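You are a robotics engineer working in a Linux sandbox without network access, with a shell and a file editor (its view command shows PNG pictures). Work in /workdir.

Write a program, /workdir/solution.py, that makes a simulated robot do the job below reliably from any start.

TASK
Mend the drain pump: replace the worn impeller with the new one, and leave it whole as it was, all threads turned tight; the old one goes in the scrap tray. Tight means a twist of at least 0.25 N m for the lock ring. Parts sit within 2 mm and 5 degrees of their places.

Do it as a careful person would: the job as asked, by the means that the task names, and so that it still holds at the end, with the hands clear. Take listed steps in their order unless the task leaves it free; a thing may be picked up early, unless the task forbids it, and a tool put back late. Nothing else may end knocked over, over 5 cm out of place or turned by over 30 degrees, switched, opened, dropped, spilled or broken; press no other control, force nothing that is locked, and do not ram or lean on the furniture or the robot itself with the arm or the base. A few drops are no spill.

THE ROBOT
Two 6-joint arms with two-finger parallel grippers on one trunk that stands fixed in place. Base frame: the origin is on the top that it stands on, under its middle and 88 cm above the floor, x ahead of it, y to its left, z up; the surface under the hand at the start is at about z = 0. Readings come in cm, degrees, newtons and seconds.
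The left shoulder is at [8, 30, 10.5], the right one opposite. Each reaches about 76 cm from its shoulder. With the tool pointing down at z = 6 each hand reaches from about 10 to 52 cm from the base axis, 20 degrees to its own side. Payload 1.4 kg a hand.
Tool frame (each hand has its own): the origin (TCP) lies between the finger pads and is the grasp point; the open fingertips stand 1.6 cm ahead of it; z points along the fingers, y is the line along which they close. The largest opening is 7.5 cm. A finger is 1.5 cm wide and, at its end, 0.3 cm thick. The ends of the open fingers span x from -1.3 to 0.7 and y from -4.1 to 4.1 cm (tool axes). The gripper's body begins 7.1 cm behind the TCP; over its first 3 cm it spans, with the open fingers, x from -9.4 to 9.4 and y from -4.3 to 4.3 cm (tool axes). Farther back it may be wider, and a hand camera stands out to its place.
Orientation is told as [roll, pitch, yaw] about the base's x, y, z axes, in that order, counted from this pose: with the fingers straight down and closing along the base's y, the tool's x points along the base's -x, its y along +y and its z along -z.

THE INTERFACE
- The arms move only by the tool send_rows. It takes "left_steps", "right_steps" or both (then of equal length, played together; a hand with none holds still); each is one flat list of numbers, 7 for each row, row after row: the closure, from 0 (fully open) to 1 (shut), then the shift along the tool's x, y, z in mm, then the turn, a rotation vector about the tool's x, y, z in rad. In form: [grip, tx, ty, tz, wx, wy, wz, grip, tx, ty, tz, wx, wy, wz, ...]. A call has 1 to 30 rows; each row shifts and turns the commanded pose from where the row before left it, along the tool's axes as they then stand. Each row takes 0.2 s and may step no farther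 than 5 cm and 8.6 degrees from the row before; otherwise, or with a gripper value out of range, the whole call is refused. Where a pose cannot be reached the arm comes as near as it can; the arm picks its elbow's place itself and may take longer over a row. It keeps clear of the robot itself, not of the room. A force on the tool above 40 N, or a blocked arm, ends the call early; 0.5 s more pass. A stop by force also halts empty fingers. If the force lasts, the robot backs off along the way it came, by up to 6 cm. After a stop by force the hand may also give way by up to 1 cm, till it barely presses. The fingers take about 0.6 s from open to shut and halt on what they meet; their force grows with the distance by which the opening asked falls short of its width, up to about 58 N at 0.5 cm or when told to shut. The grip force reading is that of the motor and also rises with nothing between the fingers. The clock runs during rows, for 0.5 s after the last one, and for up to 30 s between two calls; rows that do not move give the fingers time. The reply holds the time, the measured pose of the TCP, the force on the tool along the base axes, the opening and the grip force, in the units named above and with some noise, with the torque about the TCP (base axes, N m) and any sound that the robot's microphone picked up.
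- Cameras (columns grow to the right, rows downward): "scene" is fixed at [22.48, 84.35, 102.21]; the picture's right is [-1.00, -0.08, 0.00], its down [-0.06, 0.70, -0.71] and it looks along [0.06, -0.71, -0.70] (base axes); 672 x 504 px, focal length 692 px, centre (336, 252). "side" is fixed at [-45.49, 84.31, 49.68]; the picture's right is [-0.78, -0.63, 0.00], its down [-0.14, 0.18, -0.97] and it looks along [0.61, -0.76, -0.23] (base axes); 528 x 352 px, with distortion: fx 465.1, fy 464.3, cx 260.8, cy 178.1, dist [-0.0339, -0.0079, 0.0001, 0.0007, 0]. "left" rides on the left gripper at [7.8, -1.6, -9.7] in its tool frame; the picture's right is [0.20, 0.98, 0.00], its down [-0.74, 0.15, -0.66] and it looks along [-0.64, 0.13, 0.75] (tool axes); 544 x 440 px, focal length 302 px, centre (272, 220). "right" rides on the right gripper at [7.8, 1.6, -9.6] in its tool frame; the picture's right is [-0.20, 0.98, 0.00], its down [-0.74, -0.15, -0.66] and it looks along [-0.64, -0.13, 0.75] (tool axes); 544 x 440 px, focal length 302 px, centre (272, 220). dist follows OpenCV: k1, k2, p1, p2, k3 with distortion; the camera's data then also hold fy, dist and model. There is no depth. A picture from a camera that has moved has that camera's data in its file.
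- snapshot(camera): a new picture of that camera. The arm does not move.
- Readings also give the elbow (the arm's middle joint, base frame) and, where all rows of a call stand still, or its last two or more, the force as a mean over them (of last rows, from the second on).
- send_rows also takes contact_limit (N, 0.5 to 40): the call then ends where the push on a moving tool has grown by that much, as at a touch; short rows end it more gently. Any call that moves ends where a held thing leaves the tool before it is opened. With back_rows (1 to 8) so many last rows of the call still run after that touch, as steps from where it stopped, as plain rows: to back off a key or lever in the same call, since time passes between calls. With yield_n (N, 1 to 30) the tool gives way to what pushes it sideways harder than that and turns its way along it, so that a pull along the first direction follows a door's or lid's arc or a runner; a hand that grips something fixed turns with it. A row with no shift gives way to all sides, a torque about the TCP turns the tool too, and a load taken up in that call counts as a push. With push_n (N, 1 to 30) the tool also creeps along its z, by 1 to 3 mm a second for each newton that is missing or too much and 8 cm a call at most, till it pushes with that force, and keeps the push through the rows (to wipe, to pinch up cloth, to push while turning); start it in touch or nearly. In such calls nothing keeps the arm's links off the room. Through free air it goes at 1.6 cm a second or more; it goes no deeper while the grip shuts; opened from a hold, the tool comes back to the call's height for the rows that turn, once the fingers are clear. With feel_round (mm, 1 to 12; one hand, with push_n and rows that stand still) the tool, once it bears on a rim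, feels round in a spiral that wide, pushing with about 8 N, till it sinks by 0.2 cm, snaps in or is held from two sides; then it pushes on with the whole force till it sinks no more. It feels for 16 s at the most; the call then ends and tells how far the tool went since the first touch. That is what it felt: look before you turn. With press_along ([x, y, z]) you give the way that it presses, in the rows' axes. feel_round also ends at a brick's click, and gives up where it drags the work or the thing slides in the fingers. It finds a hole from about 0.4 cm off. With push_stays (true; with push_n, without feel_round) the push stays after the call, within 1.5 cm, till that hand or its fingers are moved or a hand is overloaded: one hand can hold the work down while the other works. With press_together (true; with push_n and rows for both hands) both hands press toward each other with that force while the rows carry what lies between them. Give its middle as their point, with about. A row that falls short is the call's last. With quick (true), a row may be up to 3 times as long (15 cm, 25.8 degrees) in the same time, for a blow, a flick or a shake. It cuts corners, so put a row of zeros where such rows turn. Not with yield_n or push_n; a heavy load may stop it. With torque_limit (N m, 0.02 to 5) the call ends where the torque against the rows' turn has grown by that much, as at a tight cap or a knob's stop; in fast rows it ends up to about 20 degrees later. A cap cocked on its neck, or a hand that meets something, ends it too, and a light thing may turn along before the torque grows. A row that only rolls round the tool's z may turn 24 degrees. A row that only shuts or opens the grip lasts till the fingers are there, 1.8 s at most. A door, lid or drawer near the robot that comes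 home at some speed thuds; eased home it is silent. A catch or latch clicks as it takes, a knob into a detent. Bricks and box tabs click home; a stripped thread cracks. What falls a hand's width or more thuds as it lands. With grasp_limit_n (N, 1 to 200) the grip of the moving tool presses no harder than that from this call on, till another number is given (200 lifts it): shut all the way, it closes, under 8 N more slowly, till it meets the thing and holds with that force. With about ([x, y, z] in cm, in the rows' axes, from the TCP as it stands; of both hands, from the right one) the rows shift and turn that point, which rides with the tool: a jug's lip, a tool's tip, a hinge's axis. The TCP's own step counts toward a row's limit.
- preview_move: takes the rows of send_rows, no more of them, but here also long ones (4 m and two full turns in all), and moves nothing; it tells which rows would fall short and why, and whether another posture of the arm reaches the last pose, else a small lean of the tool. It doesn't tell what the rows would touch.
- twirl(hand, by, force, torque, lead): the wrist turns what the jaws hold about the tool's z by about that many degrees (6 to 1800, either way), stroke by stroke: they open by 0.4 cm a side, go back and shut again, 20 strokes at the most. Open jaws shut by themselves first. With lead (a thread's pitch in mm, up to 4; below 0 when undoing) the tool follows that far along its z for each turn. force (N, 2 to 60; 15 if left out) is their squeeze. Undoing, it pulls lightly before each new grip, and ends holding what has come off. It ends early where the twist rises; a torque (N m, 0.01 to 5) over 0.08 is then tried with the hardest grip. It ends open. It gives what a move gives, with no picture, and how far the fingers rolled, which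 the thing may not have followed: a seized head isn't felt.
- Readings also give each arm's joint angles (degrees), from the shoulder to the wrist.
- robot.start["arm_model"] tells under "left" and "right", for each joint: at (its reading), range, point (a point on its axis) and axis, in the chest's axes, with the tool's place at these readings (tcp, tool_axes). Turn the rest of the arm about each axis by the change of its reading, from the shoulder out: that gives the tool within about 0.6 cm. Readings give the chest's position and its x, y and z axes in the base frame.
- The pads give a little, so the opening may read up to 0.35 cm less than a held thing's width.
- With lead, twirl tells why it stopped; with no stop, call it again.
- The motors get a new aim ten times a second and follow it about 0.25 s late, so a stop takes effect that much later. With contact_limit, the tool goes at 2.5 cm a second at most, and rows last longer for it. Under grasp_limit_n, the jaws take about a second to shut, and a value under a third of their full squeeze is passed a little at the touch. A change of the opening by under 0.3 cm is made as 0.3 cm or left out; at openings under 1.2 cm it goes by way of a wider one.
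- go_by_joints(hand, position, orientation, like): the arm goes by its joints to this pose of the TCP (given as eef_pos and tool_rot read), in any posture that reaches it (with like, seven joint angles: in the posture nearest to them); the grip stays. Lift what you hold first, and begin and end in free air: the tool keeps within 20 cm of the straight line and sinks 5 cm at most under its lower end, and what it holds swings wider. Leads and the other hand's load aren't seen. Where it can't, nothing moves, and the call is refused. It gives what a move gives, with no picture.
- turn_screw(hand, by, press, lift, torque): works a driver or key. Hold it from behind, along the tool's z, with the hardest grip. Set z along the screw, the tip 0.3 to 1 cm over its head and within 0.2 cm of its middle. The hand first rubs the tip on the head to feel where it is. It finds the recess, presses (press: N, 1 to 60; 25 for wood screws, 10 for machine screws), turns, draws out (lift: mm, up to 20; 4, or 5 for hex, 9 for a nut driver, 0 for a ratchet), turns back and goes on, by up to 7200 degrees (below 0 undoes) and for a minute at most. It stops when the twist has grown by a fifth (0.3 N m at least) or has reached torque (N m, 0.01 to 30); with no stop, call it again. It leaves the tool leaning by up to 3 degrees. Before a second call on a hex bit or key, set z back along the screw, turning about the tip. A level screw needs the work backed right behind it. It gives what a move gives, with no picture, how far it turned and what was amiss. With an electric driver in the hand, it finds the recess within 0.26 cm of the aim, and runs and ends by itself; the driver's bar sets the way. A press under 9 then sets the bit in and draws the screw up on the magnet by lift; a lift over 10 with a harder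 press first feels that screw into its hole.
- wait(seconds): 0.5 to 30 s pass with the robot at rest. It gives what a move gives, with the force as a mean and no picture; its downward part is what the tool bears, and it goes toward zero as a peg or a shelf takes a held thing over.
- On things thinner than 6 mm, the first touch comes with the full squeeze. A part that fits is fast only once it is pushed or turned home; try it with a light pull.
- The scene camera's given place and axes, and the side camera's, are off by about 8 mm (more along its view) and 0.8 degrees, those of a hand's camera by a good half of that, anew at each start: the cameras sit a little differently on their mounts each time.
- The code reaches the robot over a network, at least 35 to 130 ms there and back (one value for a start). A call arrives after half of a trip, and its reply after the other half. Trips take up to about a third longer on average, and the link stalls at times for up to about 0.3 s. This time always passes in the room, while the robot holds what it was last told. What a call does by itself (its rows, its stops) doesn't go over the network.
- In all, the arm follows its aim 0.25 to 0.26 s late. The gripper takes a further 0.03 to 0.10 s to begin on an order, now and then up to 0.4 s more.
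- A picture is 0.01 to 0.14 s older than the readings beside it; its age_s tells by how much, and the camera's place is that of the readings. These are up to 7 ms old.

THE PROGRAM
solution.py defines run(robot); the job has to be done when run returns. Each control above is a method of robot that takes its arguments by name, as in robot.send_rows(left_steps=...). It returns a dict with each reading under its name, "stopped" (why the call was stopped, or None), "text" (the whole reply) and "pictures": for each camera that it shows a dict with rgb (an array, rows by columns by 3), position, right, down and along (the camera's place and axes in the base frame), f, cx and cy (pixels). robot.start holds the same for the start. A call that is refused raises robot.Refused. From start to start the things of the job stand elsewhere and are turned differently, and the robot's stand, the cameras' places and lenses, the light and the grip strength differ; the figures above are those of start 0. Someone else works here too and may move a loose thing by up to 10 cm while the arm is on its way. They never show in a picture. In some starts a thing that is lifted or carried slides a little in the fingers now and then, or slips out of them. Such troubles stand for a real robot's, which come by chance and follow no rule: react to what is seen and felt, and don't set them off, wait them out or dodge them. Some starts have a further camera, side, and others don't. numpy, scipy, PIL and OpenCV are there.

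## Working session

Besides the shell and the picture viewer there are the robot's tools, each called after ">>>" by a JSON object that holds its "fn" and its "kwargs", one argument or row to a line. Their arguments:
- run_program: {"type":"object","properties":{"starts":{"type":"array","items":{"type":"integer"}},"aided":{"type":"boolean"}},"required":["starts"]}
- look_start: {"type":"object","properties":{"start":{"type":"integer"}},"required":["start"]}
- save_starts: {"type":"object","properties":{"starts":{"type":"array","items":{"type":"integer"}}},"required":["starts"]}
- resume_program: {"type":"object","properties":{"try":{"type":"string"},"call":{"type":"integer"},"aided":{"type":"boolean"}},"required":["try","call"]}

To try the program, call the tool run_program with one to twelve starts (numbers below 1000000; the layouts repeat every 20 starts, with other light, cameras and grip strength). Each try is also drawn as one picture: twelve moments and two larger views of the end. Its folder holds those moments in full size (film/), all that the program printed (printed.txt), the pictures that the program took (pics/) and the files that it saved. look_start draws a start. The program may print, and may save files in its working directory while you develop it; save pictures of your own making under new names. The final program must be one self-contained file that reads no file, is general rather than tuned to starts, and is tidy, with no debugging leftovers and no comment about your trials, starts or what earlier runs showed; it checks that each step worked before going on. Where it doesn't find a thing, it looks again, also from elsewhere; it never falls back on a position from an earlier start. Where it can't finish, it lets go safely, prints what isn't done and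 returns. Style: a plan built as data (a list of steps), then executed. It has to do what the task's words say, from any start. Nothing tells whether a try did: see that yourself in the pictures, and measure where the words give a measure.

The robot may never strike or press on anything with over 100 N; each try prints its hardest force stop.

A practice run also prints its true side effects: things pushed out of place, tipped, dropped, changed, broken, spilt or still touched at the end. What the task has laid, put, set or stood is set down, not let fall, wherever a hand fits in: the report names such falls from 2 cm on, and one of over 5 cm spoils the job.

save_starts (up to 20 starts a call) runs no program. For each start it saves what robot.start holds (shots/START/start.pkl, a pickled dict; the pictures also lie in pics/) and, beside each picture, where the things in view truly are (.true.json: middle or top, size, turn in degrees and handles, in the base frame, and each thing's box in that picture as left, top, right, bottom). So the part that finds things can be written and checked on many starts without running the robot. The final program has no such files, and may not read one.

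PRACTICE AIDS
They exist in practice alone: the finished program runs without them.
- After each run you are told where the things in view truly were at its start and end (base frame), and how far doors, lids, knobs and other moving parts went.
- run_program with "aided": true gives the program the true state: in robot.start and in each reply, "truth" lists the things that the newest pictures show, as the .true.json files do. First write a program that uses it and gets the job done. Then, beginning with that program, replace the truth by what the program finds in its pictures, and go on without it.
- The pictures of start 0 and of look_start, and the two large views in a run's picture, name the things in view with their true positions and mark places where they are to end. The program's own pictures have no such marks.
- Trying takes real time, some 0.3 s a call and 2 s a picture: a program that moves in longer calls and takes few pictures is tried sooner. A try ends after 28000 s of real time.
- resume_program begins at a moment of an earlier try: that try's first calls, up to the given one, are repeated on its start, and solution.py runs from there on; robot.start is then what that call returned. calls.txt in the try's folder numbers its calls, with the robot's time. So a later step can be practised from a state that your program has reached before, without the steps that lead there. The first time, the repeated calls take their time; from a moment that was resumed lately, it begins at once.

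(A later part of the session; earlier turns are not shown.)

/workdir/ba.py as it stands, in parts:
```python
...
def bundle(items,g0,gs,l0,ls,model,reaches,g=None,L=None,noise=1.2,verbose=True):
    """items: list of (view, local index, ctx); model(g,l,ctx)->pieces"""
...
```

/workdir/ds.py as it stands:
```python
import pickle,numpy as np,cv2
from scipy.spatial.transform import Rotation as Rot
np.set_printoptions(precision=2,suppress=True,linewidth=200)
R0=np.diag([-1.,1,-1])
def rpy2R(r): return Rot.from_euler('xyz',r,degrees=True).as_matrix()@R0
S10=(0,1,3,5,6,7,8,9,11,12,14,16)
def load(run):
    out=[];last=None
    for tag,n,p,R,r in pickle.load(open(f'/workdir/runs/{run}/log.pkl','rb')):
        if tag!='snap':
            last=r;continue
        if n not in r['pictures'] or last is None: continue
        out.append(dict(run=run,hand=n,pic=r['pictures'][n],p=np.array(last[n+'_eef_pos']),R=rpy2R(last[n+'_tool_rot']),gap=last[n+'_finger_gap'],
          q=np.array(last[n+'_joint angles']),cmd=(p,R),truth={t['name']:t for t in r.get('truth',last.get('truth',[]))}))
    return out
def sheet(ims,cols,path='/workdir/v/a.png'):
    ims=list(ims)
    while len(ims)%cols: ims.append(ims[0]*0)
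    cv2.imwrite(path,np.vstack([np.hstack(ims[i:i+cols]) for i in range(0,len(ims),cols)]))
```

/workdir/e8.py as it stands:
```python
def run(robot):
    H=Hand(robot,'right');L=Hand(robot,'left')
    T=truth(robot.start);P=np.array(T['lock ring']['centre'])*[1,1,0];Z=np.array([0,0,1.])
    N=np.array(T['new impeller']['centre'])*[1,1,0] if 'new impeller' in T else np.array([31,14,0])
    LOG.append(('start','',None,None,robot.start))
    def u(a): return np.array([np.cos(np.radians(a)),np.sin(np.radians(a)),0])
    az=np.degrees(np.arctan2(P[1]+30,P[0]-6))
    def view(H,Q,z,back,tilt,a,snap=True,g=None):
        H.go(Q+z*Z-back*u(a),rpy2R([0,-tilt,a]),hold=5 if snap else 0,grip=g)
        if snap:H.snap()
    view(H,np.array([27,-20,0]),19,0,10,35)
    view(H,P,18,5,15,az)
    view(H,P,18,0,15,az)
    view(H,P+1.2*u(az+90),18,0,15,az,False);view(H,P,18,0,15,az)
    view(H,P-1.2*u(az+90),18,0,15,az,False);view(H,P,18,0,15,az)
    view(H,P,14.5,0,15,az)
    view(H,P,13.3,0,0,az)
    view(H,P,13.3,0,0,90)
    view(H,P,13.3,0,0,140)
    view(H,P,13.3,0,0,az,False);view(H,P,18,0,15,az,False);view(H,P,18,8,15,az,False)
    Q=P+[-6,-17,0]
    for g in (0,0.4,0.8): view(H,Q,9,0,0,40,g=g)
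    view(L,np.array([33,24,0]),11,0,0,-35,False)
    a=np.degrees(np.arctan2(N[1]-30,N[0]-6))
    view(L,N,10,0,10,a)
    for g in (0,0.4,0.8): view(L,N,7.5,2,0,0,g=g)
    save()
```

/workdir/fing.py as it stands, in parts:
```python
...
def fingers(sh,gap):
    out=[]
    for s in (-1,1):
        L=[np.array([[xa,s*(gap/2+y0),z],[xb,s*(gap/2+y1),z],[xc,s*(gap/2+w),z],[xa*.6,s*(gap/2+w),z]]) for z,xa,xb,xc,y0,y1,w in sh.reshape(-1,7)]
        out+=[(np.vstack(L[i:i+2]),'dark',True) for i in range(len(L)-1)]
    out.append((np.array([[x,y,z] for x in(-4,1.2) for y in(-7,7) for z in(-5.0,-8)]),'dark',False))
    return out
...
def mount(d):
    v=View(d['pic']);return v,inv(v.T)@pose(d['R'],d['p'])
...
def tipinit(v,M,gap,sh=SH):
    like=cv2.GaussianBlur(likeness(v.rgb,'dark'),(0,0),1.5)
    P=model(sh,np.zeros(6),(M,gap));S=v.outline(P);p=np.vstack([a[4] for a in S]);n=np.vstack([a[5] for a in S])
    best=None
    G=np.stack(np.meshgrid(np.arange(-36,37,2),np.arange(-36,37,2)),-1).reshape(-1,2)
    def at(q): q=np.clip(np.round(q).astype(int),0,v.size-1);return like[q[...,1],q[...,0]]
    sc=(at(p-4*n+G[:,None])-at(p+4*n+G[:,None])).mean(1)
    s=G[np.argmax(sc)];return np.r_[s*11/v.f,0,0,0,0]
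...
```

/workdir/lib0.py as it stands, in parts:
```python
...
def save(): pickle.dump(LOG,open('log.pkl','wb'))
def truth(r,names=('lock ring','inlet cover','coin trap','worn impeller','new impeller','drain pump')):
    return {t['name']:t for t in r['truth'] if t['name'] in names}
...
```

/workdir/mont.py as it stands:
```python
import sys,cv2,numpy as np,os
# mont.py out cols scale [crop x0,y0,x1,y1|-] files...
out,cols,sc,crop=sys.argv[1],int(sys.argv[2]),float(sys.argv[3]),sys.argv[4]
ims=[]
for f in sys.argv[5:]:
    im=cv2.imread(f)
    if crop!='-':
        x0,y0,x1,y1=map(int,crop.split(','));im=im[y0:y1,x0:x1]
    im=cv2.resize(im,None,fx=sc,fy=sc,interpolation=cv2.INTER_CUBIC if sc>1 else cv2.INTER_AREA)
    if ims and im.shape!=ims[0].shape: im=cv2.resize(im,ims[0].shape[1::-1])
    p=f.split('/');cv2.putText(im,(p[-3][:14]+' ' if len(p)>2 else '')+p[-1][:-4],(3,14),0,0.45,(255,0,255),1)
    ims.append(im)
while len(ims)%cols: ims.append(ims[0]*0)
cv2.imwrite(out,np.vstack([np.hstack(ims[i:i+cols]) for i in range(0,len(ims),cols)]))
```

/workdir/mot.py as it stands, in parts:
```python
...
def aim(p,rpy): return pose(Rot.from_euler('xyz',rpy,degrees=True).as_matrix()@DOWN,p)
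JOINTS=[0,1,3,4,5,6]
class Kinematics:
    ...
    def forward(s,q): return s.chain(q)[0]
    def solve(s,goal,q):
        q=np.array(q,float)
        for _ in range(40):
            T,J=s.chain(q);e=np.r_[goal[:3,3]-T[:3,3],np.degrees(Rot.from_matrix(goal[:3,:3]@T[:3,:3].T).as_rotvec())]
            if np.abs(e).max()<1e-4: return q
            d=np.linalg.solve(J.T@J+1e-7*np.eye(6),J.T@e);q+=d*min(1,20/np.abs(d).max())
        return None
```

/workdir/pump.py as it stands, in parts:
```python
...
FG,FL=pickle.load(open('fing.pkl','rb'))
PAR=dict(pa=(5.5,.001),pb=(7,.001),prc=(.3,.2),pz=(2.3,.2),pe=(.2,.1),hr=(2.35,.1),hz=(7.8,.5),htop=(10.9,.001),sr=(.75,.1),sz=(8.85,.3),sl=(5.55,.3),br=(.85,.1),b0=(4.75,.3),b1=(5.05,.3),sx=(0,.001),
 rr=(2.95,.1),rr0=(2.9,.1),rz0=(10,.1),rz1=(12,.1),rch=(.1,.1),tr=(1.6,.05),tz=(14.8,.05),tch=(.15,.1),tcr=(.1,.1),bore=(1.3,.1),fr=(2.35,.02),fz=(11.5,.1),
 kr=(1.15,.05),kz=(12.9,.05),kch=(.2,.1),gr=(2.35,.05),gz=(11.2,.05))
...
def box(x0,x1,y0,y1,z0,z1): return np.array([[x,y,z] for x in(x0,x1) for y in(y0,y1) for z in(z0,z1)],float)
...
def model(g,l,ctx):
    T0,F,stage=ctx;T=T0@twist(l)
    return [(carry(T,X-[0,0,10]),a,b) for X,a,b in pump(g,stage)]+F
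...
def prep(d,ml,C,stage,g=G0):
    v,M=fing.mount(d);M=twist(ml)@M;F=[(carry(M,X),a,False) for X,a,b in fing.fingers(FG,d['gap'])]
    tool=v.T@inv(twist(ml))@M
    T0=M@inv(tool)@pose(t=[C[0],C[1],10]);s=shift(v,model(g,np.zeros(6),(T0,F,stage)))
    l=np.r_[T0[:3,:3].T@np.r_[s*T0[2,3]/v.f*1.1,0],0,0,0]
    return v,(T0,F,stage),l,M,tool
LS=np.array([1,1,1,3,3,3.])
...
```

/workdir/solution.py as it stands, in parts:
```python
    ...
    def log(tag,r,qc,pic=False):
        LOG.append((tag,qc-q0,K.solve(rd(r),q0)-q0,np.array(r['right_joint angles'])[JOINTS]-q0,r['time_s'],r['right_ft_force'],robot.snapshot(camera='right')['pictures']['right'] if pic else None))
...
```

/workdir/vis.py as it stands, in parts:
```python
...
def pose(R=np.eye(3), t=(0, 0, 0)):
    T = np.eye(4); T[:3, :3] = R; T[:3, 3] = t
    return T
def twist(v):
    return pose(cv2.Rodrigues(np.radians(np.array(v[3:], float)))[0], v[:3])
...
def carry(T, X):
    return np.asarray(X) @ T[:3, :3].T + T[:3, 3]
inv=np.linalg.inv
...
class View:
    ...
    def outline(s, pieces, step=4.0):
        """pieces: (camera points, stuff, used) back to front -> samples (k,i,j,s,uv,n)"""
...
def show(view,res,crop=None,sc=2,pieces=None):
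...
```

```bash
cd /workdir; python - <<'E'
import pickle,numpy as np,cv2
np.set_printoptions(precision=2,suppress=True,linewidth=200)
im=np.full((600,1500,3),255,np.uint8)
for row,s in enumerate((0,3)):
    L=pickle.load(open(f'runs/011_start{s}/log.pkl','rb'))
    for j in range(6):
        o=np.array([125+250*j,150+300*row]);P=lambda x,y:tuple((o+[x*45,-y*45]).astype(int))
        for k in(-2,-1,0,1,2): cv2.line(im,P(k,-3),P(k,3),(220,220,220));cv2.line(im,P(-2.6,k),P(2.6,k),(220,220,220))
        cv2.line(im,P(-2.5,-2.5),P(2.5,2.5),(200,200,100))
        S=[l for l in L if l[0] in('stair','wait')]
        for a,b in zip(S,S[1:]): cv2.line(im,P(a[1][j],a[2][j]),P(b[1][j],b[2][j]),(0,0,0));cv2.circle(im,P(b[1][j],b[2][j]),2,(0,0,0),-1)
        for l in L:
            if l[0]=='jump':cv2.circle(im,P(l[1][j],l[2][j]),3,(0,0,255),-1)
    for l in L:
        if l[0] in('wait','dither'): print(l[0],l[2],l[3],l[4],l[5])
cv2.imwrite('v/a.png',im)
E
```

```text
wait [ 2.01  1.12 -1.07  1.59  1.69  1.42] [ 2.03  1.15 -1.06  1.51  1.7   1.39] 69.3 [-2.1, -3.0, -1.9]
wait [ 2.03  1.16 -1.14  1.62  1.7   1.45] [ 2.03  1.15 -1.06  1.51  1.7   1.39] 71.9 [-1.5, -1.9, -2.7]
wait [ 2.01  1.23 -1.27  1.68  1.67  1.33] [ 2.03  1.15 -1.16  1.61  1.7   1.39] 74.5 [-1.4, -2.6, -1.8]
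wait [ 2.03  1.19 -1.23  1.58  1.67  1.35] [ 2.03  1.15 -1.16  1.61  1.7   1.39] 77.1 [-1.6, -1.5, -1.8]
dither [0.04 0.62 0.01 0.27 0.58 0.29] [0.03 0.55 0.14 0.21 0.5  0.19] 90.8 [1.7, 1.2, 1.0]
dither [ 0.01 -0.21  0.24 -0.23 -0.32 -0.4 ] [-0.07 -0.25  0.34 -0.29 -0.4  -0.51] 95.3 [-0.2, -0.9, -0.9]
dither [-0.26  0.14  0.35 -0.1  -0.06 -0.19] [-0.27  0.05  0.54 -0.19 -0.1  -0.21] 102.5 [1.4, 0.9, -0.5]
dither [-0.21  0.11  0.01  0.19 -0.17 -0.23] [-0.17  0.15  0.04  0.11 -0.1  -0.21] 109.7 [-0.3, -0.5, -0.6]
wait [ 1.63  1.24 -1.14  1.43  1.42  1.16] [ 1.67  1.23 -1.15  1.42  1.41  1.15] 66.6 [-2.2, -3.0, -1.4]
wait [ 1.65  1.28 -1.22  1.47  1.43  1.18] [ 1.67  1.33 -1.15  1.42  1.41  1.15] 69.2 [-1.4, -2.0, -2.5]
wait [ 1.71  1.3  -1.28  1.5   1.44  1.24] [ 1.67  1.33 -1.25  1.42  1.41  1.25] 71.8 [-0.6, -1.8, -2.3]
wait [ 1.72  1.33 -1.33  1.53  1.42  1.15] [ 1.77  1.33 -1.25  1.42  1.41  1.25] 74.3 [-1.7, -1.9, -1.1]
dither [-0.19  0.81 -0.16  0.55  0.15  0.18] [-0.13  0.83 -0.25  0.52  0.21  0.25] 87.7 [-0.2, -0.4, 0.1]
dither [-0.3  -0.26  0.42 -0.37 -0.26 -0.5 ] [-0.23 -0.17  0.35 -0.38 -0.29 -0.45] 92.0 [-0.1, -0.3, 0.0]
dither [-0.23  0.18 -0.02  0.24 -0.19  0.05] [-0.23  0.13  0.05  0.12 -0.19  0.05] 99.2 [-0.3, 0.4, 0.2]
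dither [-0.36  0.23 -0.18  0.35 -0.18 -0.27] [-0.33  0.33 -0.25  0.32 -0.19 -0.25] 106.3 [0.8, 1.5, 0.5]
```

View /workdir/v/a.png

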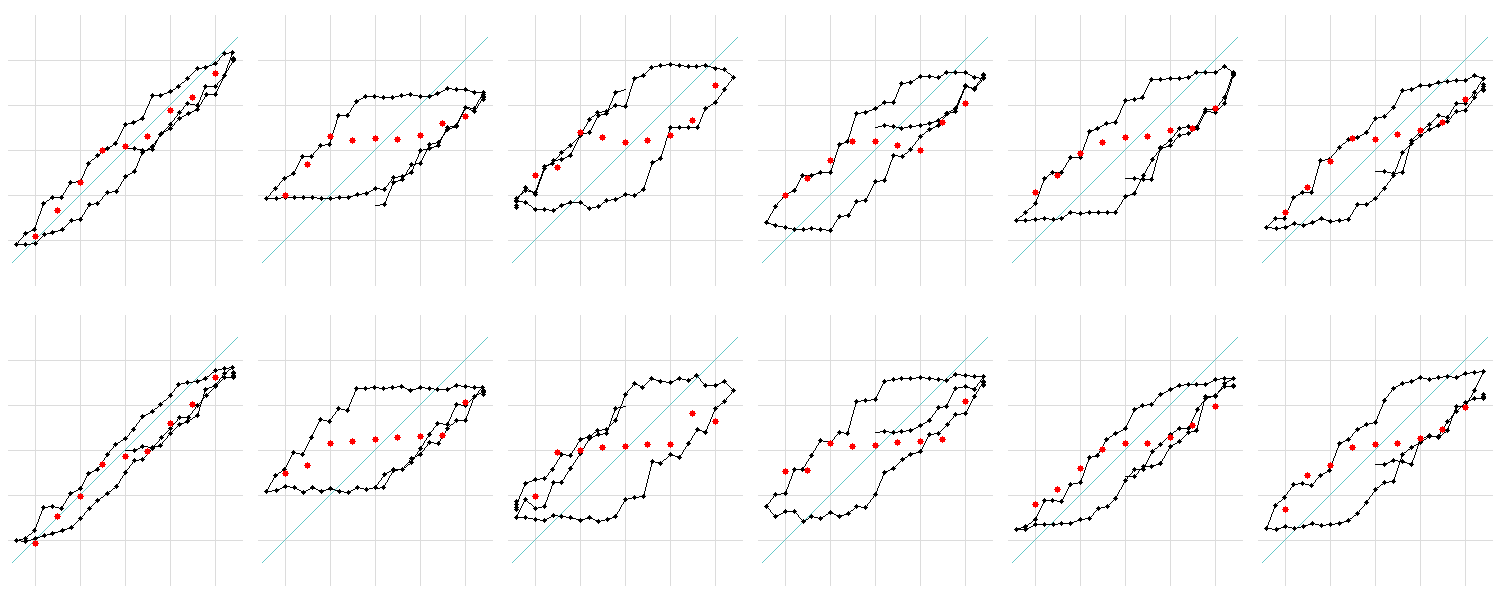

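```bash
cd /workdir
cat > t3.py <<'E'
from pump import *
g,L,T0,meta=pickle.load(open('pump.pkl','rb'))
for si,s in enumerate(S10):
    D=load(f'010_start{s}');k=si*8+1;d=D[2];v,ctx,l0,M,tool=prep(d,FL[2*si],meta[k][4],3)
    P=model(g,L[k],ctx);v.outline(P);out=[]
    def st(mask):
        c=v.rgb[cv2.erode(mask.astype(np.uint8),np.ones((5,5)))>0];m=c.max(1)+.02
        return '%.2f/%+.2f/%+.2f'%(np.median(m),np.median((c[:,0]-c[:,2])/m),np.median((c[:,1]-c[:,2])/m))
    wood=(v.label==-1);wood[120:]=0;wood[:,:80]=0
    print(s,'wood',st(wood),'plate',st(v.label==0),'ring',st(v.label==7),'tube',st(v.label==8),'spout',st(v.label==3),'fing',st((v.label>9)&(v.label<14)))
E
python t3.py; ls runs/009_start2/pics/*right.png | wc -l; python mont.py v/a.png 6 0.9 130,20,410,300 runs/009_start2/pics/{199,204,209,212,214,216,220,225,227,229,231,234,236,238,240,244,247,251}_right.png
```

```text
0 wood 0.74/+0.27/+0.16 plate 0.42/-0.36/-0.16 ring 0.79/+0.71/+0.60 tube 0.80/+0.05/+0.04 spout 0.23/-0.08/-0.06 fing 0.20/+0.11/+0.05
1 wood 0.91/+0.21/+0.15 plate 0.58/-0.33/-0.11 ring 0.92/+0.68/+0.61 tube 0.93/+0.03/+0.04 spout 0.31/-0.06/-0.02 fing 0.23/+0.13/+0.10
3 wood 0.95/+0.28/+0.21 plate 0.54/-0.27/-0.06 ring 0.97/+0.70/+0.63 tube 1.00/+0.04/+0.05 spout 0.32/+0.00/+0.03 fing 0.24/+0.16/+0.11
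5 wood 0.99/+0.29/+0.18 plate 0.59/-0.22/-0.05 ring 1.00/+0.70/+0.59 tube 1.01/+0.11/+0.06 spout 0.33/+0.06/+0.03 fing 0.28/+0.22/+0.11
6 wood 0.85/+0.24/+0.16 plate 0.52/-0.28/-0.08 ring 0.86/+0.70/+0.61 tube 0.86/+0.07/+0.06 spout 0.27/+0.00/+0.01 fing 0.24/+0.19/+0.11
7 wood 0.87/+0.22/+0.16 plate 0.55/-0.29/-0.07 ring 0.85/+0.69/+0.61 tube 0.85/+0.09/+0.08 spout 0.30/-0.01/+0.02 fing 0.21/+0.24/+0.17
8 wood 0.94/+0.23/+0.16 plate 0.56/-0.26/-0.08 ring 0.90/+0.73/+0.61 tube 0.88/+0.10/+0.07 spout 0.28/+0.02/+0.01 fing 0.20/+0.33/+0.17
9 wood 1.02/+0.31/+0.22 plate 0.56/-0.16/+0.00 ring 1.01/+0.72/+0.61 tube 1.02/+0.12/+0.09 spout 0.34/+0.14/+0.09 fing 0.29/+0.29/+0.17
11 wood 0.89/+0.22/+0.16 plate 0.59/-0.33/-0.11 ring 0.92/+0.71/+0.62 tube 0.91/+0.05/+0.06 spout 0.31/-0.08/-0.02 fing 0.21/+0.15/+0.10
12 wood 0.83/+0.31/+0.20 plate 0.46/-0.28/-0.09 ring 0.83/+0.74/+0.61 tube 0.84/+0.12/+0.07 spout 0.24/+0.04/+0.02 fing 0.19/+0.26/+0.14
14 wood 0.83/+0.26/+0.18 plate 0.49/-0.29/-0.09 ring 0.80/+0.72/+0.61 tube 0.78/+0.07/+0.05 spout 0.25/-0.02/+0.00 fing 0.17/+0.21/+0.11
16 wood 0.82/+0.23/+0.19 plate 0.50/-0.36/-0.11 ring 0.84/+0.70/+0.65 tube 0.87/+0.01/+0.04 spout 0.26/-0.08/+0.00 fing 0.18/+0.17/+0.14
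28
```

View /workdir/v/a.png

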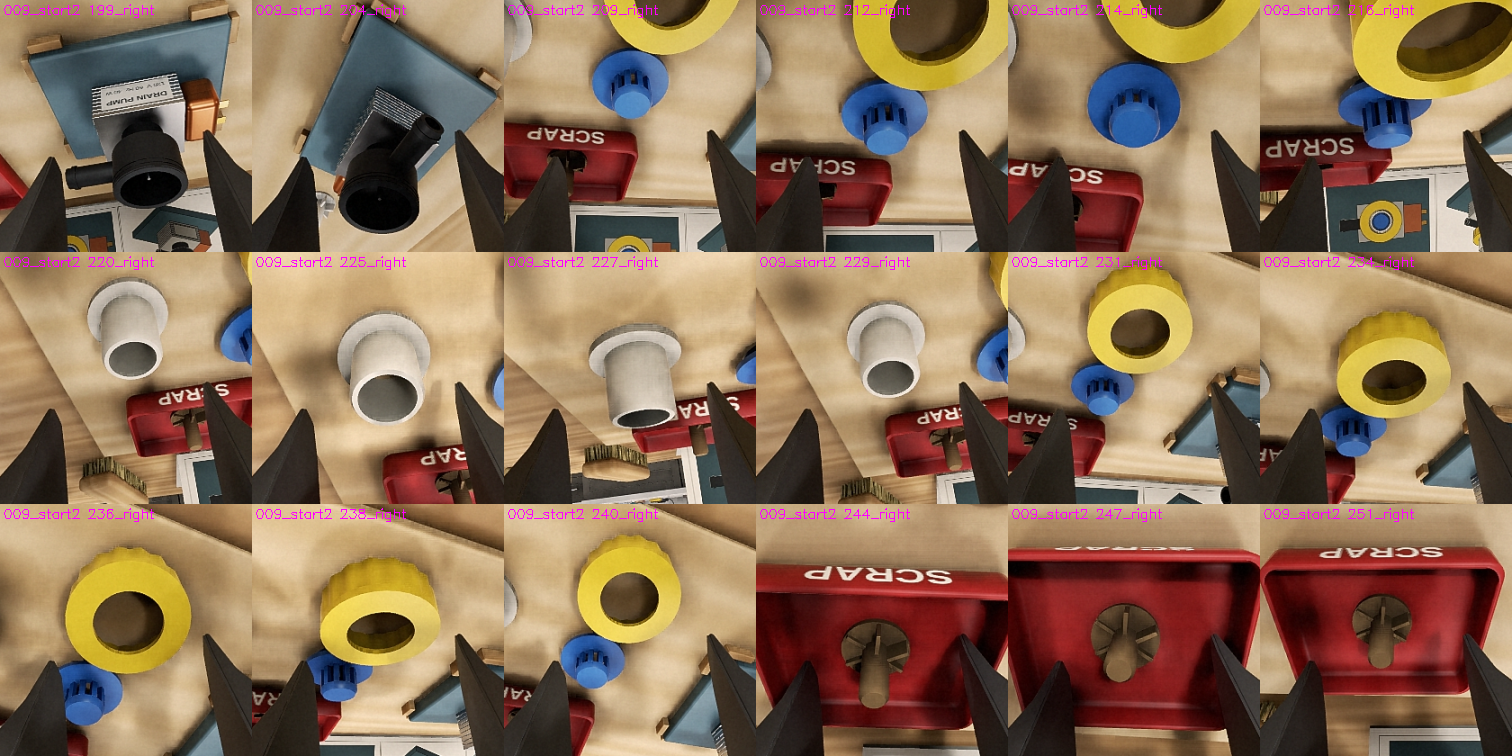

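```bash
cd /workdir; cat > t4.py <<'E'
from pump import *
import fing
g3=pickle.load(open('pump.pkl','rb'))[0]
D=sum((load(f'00{k}_start2') for k in(6,7,8,9)),[])
v,M=fing.mount(D[-3]);l=fing.tipinit(v,M,D[-3]['gap'],FG)
its=[(fing.mount(d)[0],0,(M,d['gap'])) for d in D[-20:]]
_,(ml,),_,_=bundle(its,FG,np.full(len(FG),1e-5),[np.zeros(6)],np.full(6,.3),fing.model,(12,8,5,3,3),L=[l],verbose=False);print(ml)
items=[];l=[]
for i,d in enumerate(D):
    T=d['truth'];on=lambda n:n in T and np.hypot(T[n]['centre'][0]-32,T[n]['centre'][1]+5)<1
    if np.hypot(d['p'][0]-32,d['p'][1]+5)>7 or d['p'][2]<11.5:continue
    z=lambda n:T[n]['centre'][2]
    if on('lock ring'):continue
    st=2 if on('inlet cover') else 1 if on('coin trap') else 0
    if st==2 and z('inlet cover')>13.05 or st==1 and z('coin trap')>11.65:continue
    v,ctx,l0,M,tool=prep(d,ml,(32,-5),st,g3);items.append((v,len(l),ctx));l.append(l0)
print([it[2][2] for it in items])
gs=GS.copy();
for k in 'prc pz pe sr sz sl br b0 b1 tr tz tch tcr bore'.split(): gs[list(PAR).index(k)]=.003
gs[list(PAR).index('htop')]=.05;gs[list(PAR).index('fr')]=.1
g,L,res,sd=bundle(items,g3,GS*1e-3,[np.zeros(6)]*len(l),LS,model,(14,10,8,6),L=l,verbose=False)
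g,L,res,sd=bundle(items,g3,gs,[np.zeros(6)]*len(l),LS,model,(8,6,5,4,3,3,3),L=L)
print({k:(round(float(a),2),round(float(b),2)) for k,a,b in zip(PAR,g,sd)})
n=len(items);sheet([show(items[i][0],res[i],(120,0,450,280),1.5,model(g,L[i],items[i][2])[1:3]) for i in(0,3,5,n-4,n-3,n-1)],3)
E
python t4.py; python - <<'E'
from mot import *
K=Kinematics(pickle.load(open('shots/0/start.pkl','rb')),'right')
for tilt in(8,15,20):
  for z in(3,16):
    print(tilt,z,[(r,tuple(K.solve(aim([6+r,-30,z],[0,-tilt,0]),K.home)[1:4].round().astype(int).tolist())) for r in(14,16,18,20,22)])
E
```

```text
[-0.05  0.15  0.08  0.83  0.09  0.2 ]
[2, 2, 2, 1, 1, 1, 0, 0, 0, 0, 0, 0, 0, 0, 0, 0, 0, 0, 0, 0, 0, 0, 0]
reach 8 n 3928 med 0.25 inl 0.87
reach 6 n 3910 med 0.24 inl 0.88
reach 5 n 3910 med 0.24 inl 0.88
reach 4 n 3899 med 0.23 inl 0.87
reach 3 n 3885 med 0.22 inl 0.88
reach 3 n 3879 med 0.22 inl 0.88
reach 3 n 3872 med 0.21 inl 0.89
{'pa': (5.5, 0.0), 'pb': (7.0, 0.0), 'prc': (0.22, 0.0), 'pz': (2.35, 0.0), 'pe': (0.18, 0.0), 'hr': (2.45, 0.0), 'hz': (7.83, 0.06), 'htop': (10.79, 0.01), 'sr': (0.75, 0.0), 'sz': (8.83, 0.0), 'sl': (5.63, 0.0), 'br': (0.84, 0.0), 'b0': (4.94, 0.0), 'b1': (5.23, 0.0), 'sx': (0.0, 0.0), 'rr': (3.01, 0.1), 'rr0': (2.92, 0.1), 'rz0': (9.91, 0.1), 'rz1': (11.88, 0.1), 'rch': (0.03, 0.1), 'tr': (1.64, 0.0), 'tz': (14.77, 0.0), 'tch': (0.29, 0.0), 'tcr': (0.13, 0.0), 'bore': (1.26, 0.0), 'fr': (2.42, 0.01), 'fz': (11.44, 0.03), 'kr': (1.16, 0.03), 'kz': (12.91, 0.04), 'kch': (0.16, 0.06), 'gr': (2.37, 0.01), 'gz': (11.1, 0.02)}
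8 3 [(14, (-25, 145, 52)), (16, (-20, 142, 50)), (18, (-15, 138, 48)), (20, (-10, 135, 47)), (22, (-5, 131, 46))]
8 16 [(14, (-26, 115, 82)), (16, (-21, 113, 80)), (18, (-17, 110, 79)), (20, (-13, 107, 78)), (22, (-9, 104, 77))]
15 3 [(14, (-34, 149, 50)), (16, (-28, 146, 46)), (18, (-22, 144, 44)), (20, (-17, 140, 42)), (22, (-12, 137, 40))]
15 16 [(14, (-32, 119, 79)), (16, (-28, 117, 76)), (18, (-24, 114, 74)), (20, (-19, 112, 73)), (22, (-15, 109, 71))]
20 3 [(14, (-40, 152, 48)), (16, (-34, 150, 44)), (18, (-28, 147, 41)), (20, (-22, 144, 38)), (22, (-17, 141, 36))]
20 16 [(14, (-37, 121, 76)), (16, (-33, 119, 73)), (18, (-28, 117, 71)), (20, (-24, 115, 69)), (22, (-20, 113, 67))]
```

View /workdir/v/a.png

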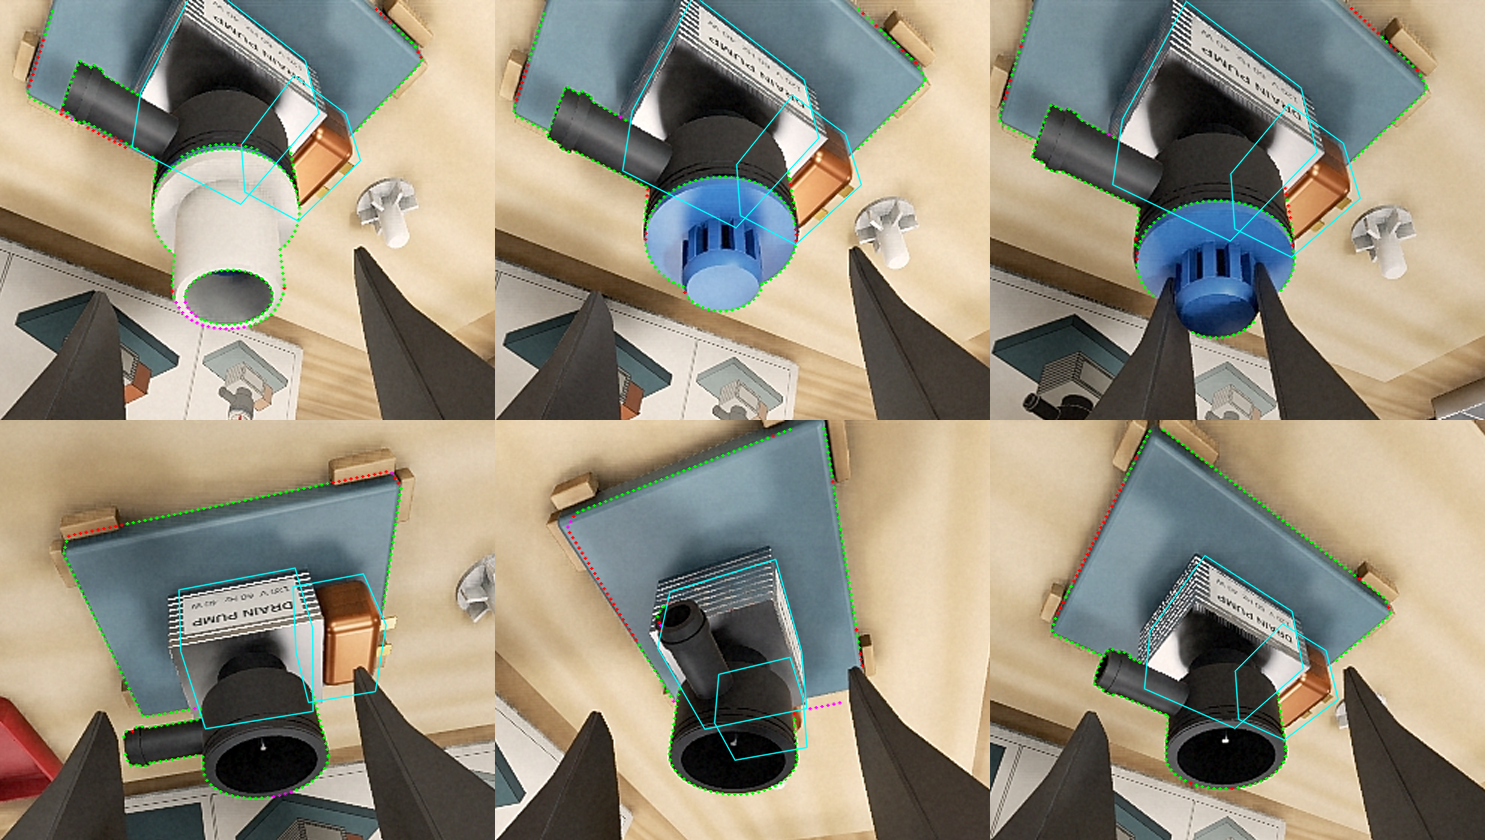

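```bash
cd /workdir; cat > t5.py <<'E'
from pump import *
import fing
ims=[]
for s,cam,h in((0,'scene','right'),(7,'scene','right'),(0,'side','right'),(7,'scene','left'),(0,'side','left'),(3,'side','left')):
    d=pickle.load(open(f'shots/{s}/start.pkl','rb'))
    if cam not in d['pictures']: continue
    v=View(d['pictures'][cam]);T=inv(v.T)@pose(rpy2R(d[h+'_tool_rot']),d[h+'_eef_pos'])
    P=[(carry(T,X),'',0) for X in[box(-8.7,0,-9.4,9.4,-10.1,-7.1),box(-8,-.8,-3.6,3.6,-22,-10),box(6.5,10.5,-3,3,-12,-8.5)]+[x[0] for x in fing.fingers(FG,7.5)[:4]]]
    c=v.px(carry(T,[[-2,0,-12]]))[0];im=show(v,None,None,3,P);im=cv2.copyMakeBorder(im,400,400,400,400,0)
    x,y=(c*3+400).astype(int);ims.append(im[y-230:y+230,x-250:x+250])
sheet(ims,3)
E
python t5.py
```

```text
(no output)
```

View /workdir/v/a.png

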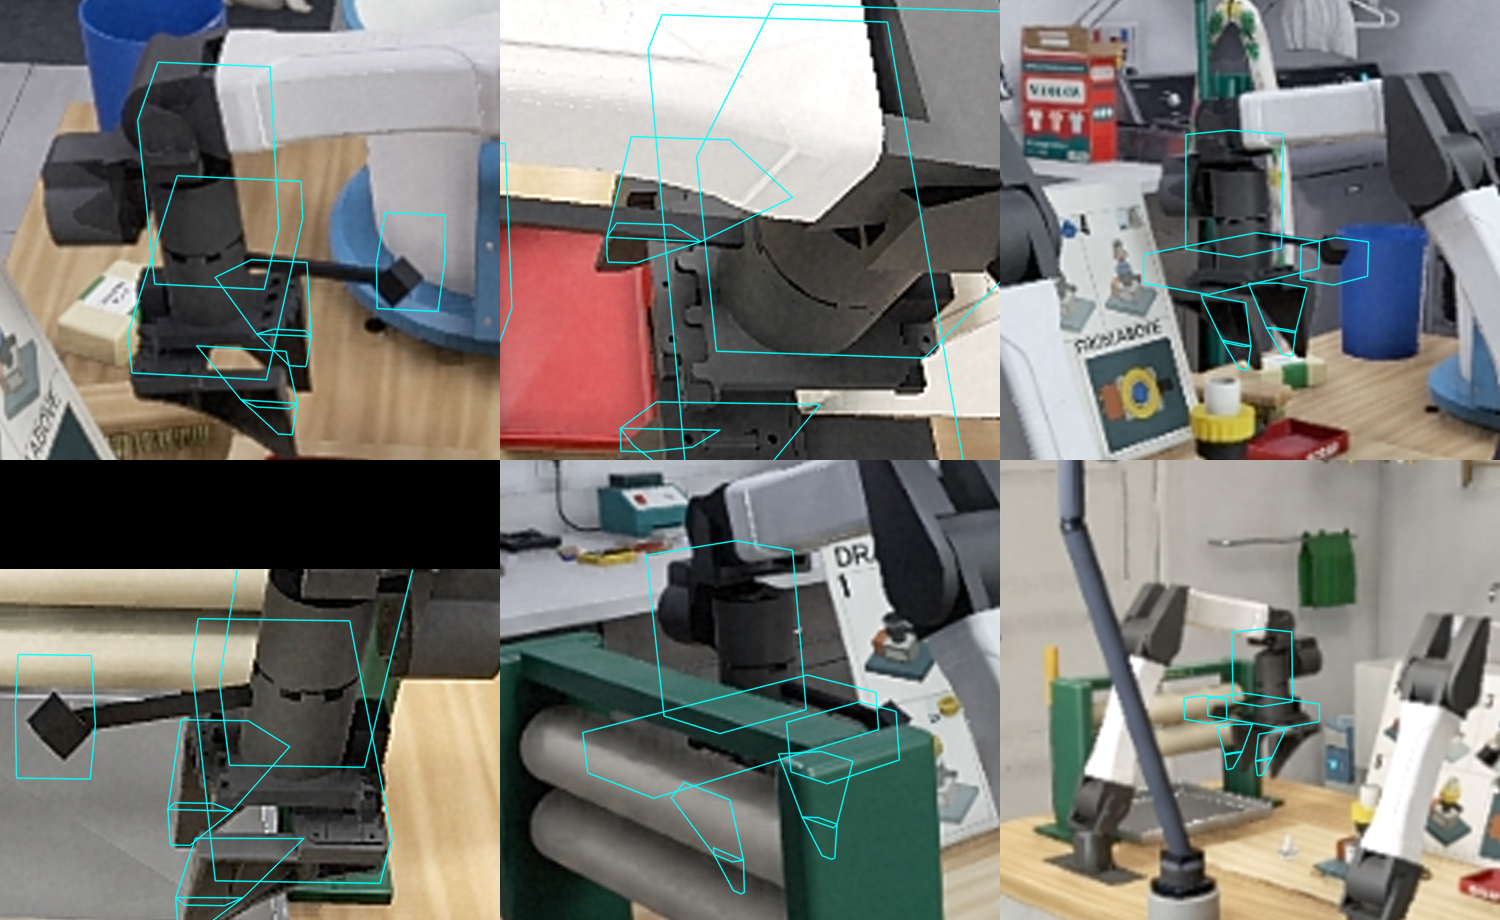

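```bash
cd /workdir; cat > t2.py <<'E'
from pump import *
from mot import *
from scipy.optimize import least_squares
g,L,T0,meta=pickle.load(open('pump.pkl','rb'))
E={}
for l,T,(s,i,M,tool,C,q,cmd) in zip(L,T0,meta):
    K=Kinematics(pickle.load(open(f'shots/{s}/start.pkl','rb')),'right')
    true=pose(t=[C[0],C[1],10])@inv(T@twist(l))@M
    E.setdefault(s,[]).append((K,K.solve(tool,q[JOINTS]),true))
def at(K,q,x,pt):
    T=K.forward(q);c=carry(T,pt);return pose(t=c)@twist(x)@pose(t=-c)@T
models=dict(tcp=lambda K,q,x:at(K,q,x,[0,0,0]),w12=lambda K,q,x:at(K,q,x,[-4.4,0,-12]),w24=lambda K,q,x:at(K,q,x,[-4.4,0,-24]),joint=lambda K,q,x:K.forward(q+x),
 wrist=lambda K,q,x:pose(t=x[:3])@K.forward(q+np.r_[0,0,0,x[3:]]),
 toolt=lambda K,q,x:K.forward(q+np.r_[0,0,0,x[3:]])@pose(t=x[:3]))
def diff(A,B): return np.r_[A[:3,3]-B[:3,3],np.degrees(Rot.from_matrix(A[:3,:3]@B[:3,:3].T).as_rotvec())]
for n,m in models.items():
    out=[]
    for s,e in E.items():
        if s in(8,9):continue
        K,q,T=e[4];x=least_squares(lambda x:diff(T,m(K,q,x)),np.zeros(6)).x
        out.append([diff(T,m(K,q,x)) for K,q,T in e])
    out=np.array(out);print(n,'rms',np.sqrt((out[:,[0,1,5,6,7]]**2).mean((0,1))),' mean@5,7',out[:,5].mean(0),out[:,7].mean(0),'sd@7',out[:,7].std(0))
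E
python t2.py
```

```text
tcp rms [0.15 0.16 0.17 0.39 0.31 0.5 ]  mean@5,7 [ 0.16  0.11  0.15  0.39 -0.22 -0.25] [ 0.15 -0.02 -0.05 -0.19 -0.22 -0.31] sd@7 [0.14 0.29 0.11 0.52 0.35 0.55]
w12 rms [0.14 0.13 0.13 0.39 0.31 0.5 ]  mean@5,7 [ 0.13  0.11  0.06  0.39 -0.22 -0.25] [ 0.13 -0.05  0.03 -0.19 -0.22 -0.31] sd@7 [0.15 0.2  0.15 0.52 0.35 0.55]
w24 rms [0.17 0.16 0.1  0.39 0.31 0.5 ]  mean@5,7 [ 0.13  0.12 -0.04  0.39 -0.22 -0.25] [ 0.13 -0.03 -0.08 -0.19 -0.22 -0.31] sd@7 [0.21 0.24 0.06 0.52 0.35 0.55]
joint rms [0.14 0.14 0.13 0.25 0.29 0.28]  mean@5,7 [ 0.17  0.12  0.07  0.22 -0.37 -0.15] [ 0.14 -0.08 -0.05 -0.15 -0.26 -0.21] sd@7 [0.12 0.21 0.07 0.26 0.2  0.2 ]
wrist rms [0.11 0.08 0.1  0.21 0.19 0.29]  mean@5,7 [ 0.15  0.1  -0.03  0.36 -0.26 -0.17] [ 0.08  0.04 -0.09 -0.01 -0.11 -0.24] sd@7 [0.08 0.07 0.03 0.1  0.15 0.21]
toolt rms [0.61 0.68 0.14 0.21 0.19 0.29]  mean@5,7 [ 0.18  0.13  0.07  0.36 -0.26 -0.17] [ 0.78 -0.62  0.01 -0.01 -0.11 -0.24] sd@7 [0.97 1.15 0.15 0.1  0.15 0.21]
```

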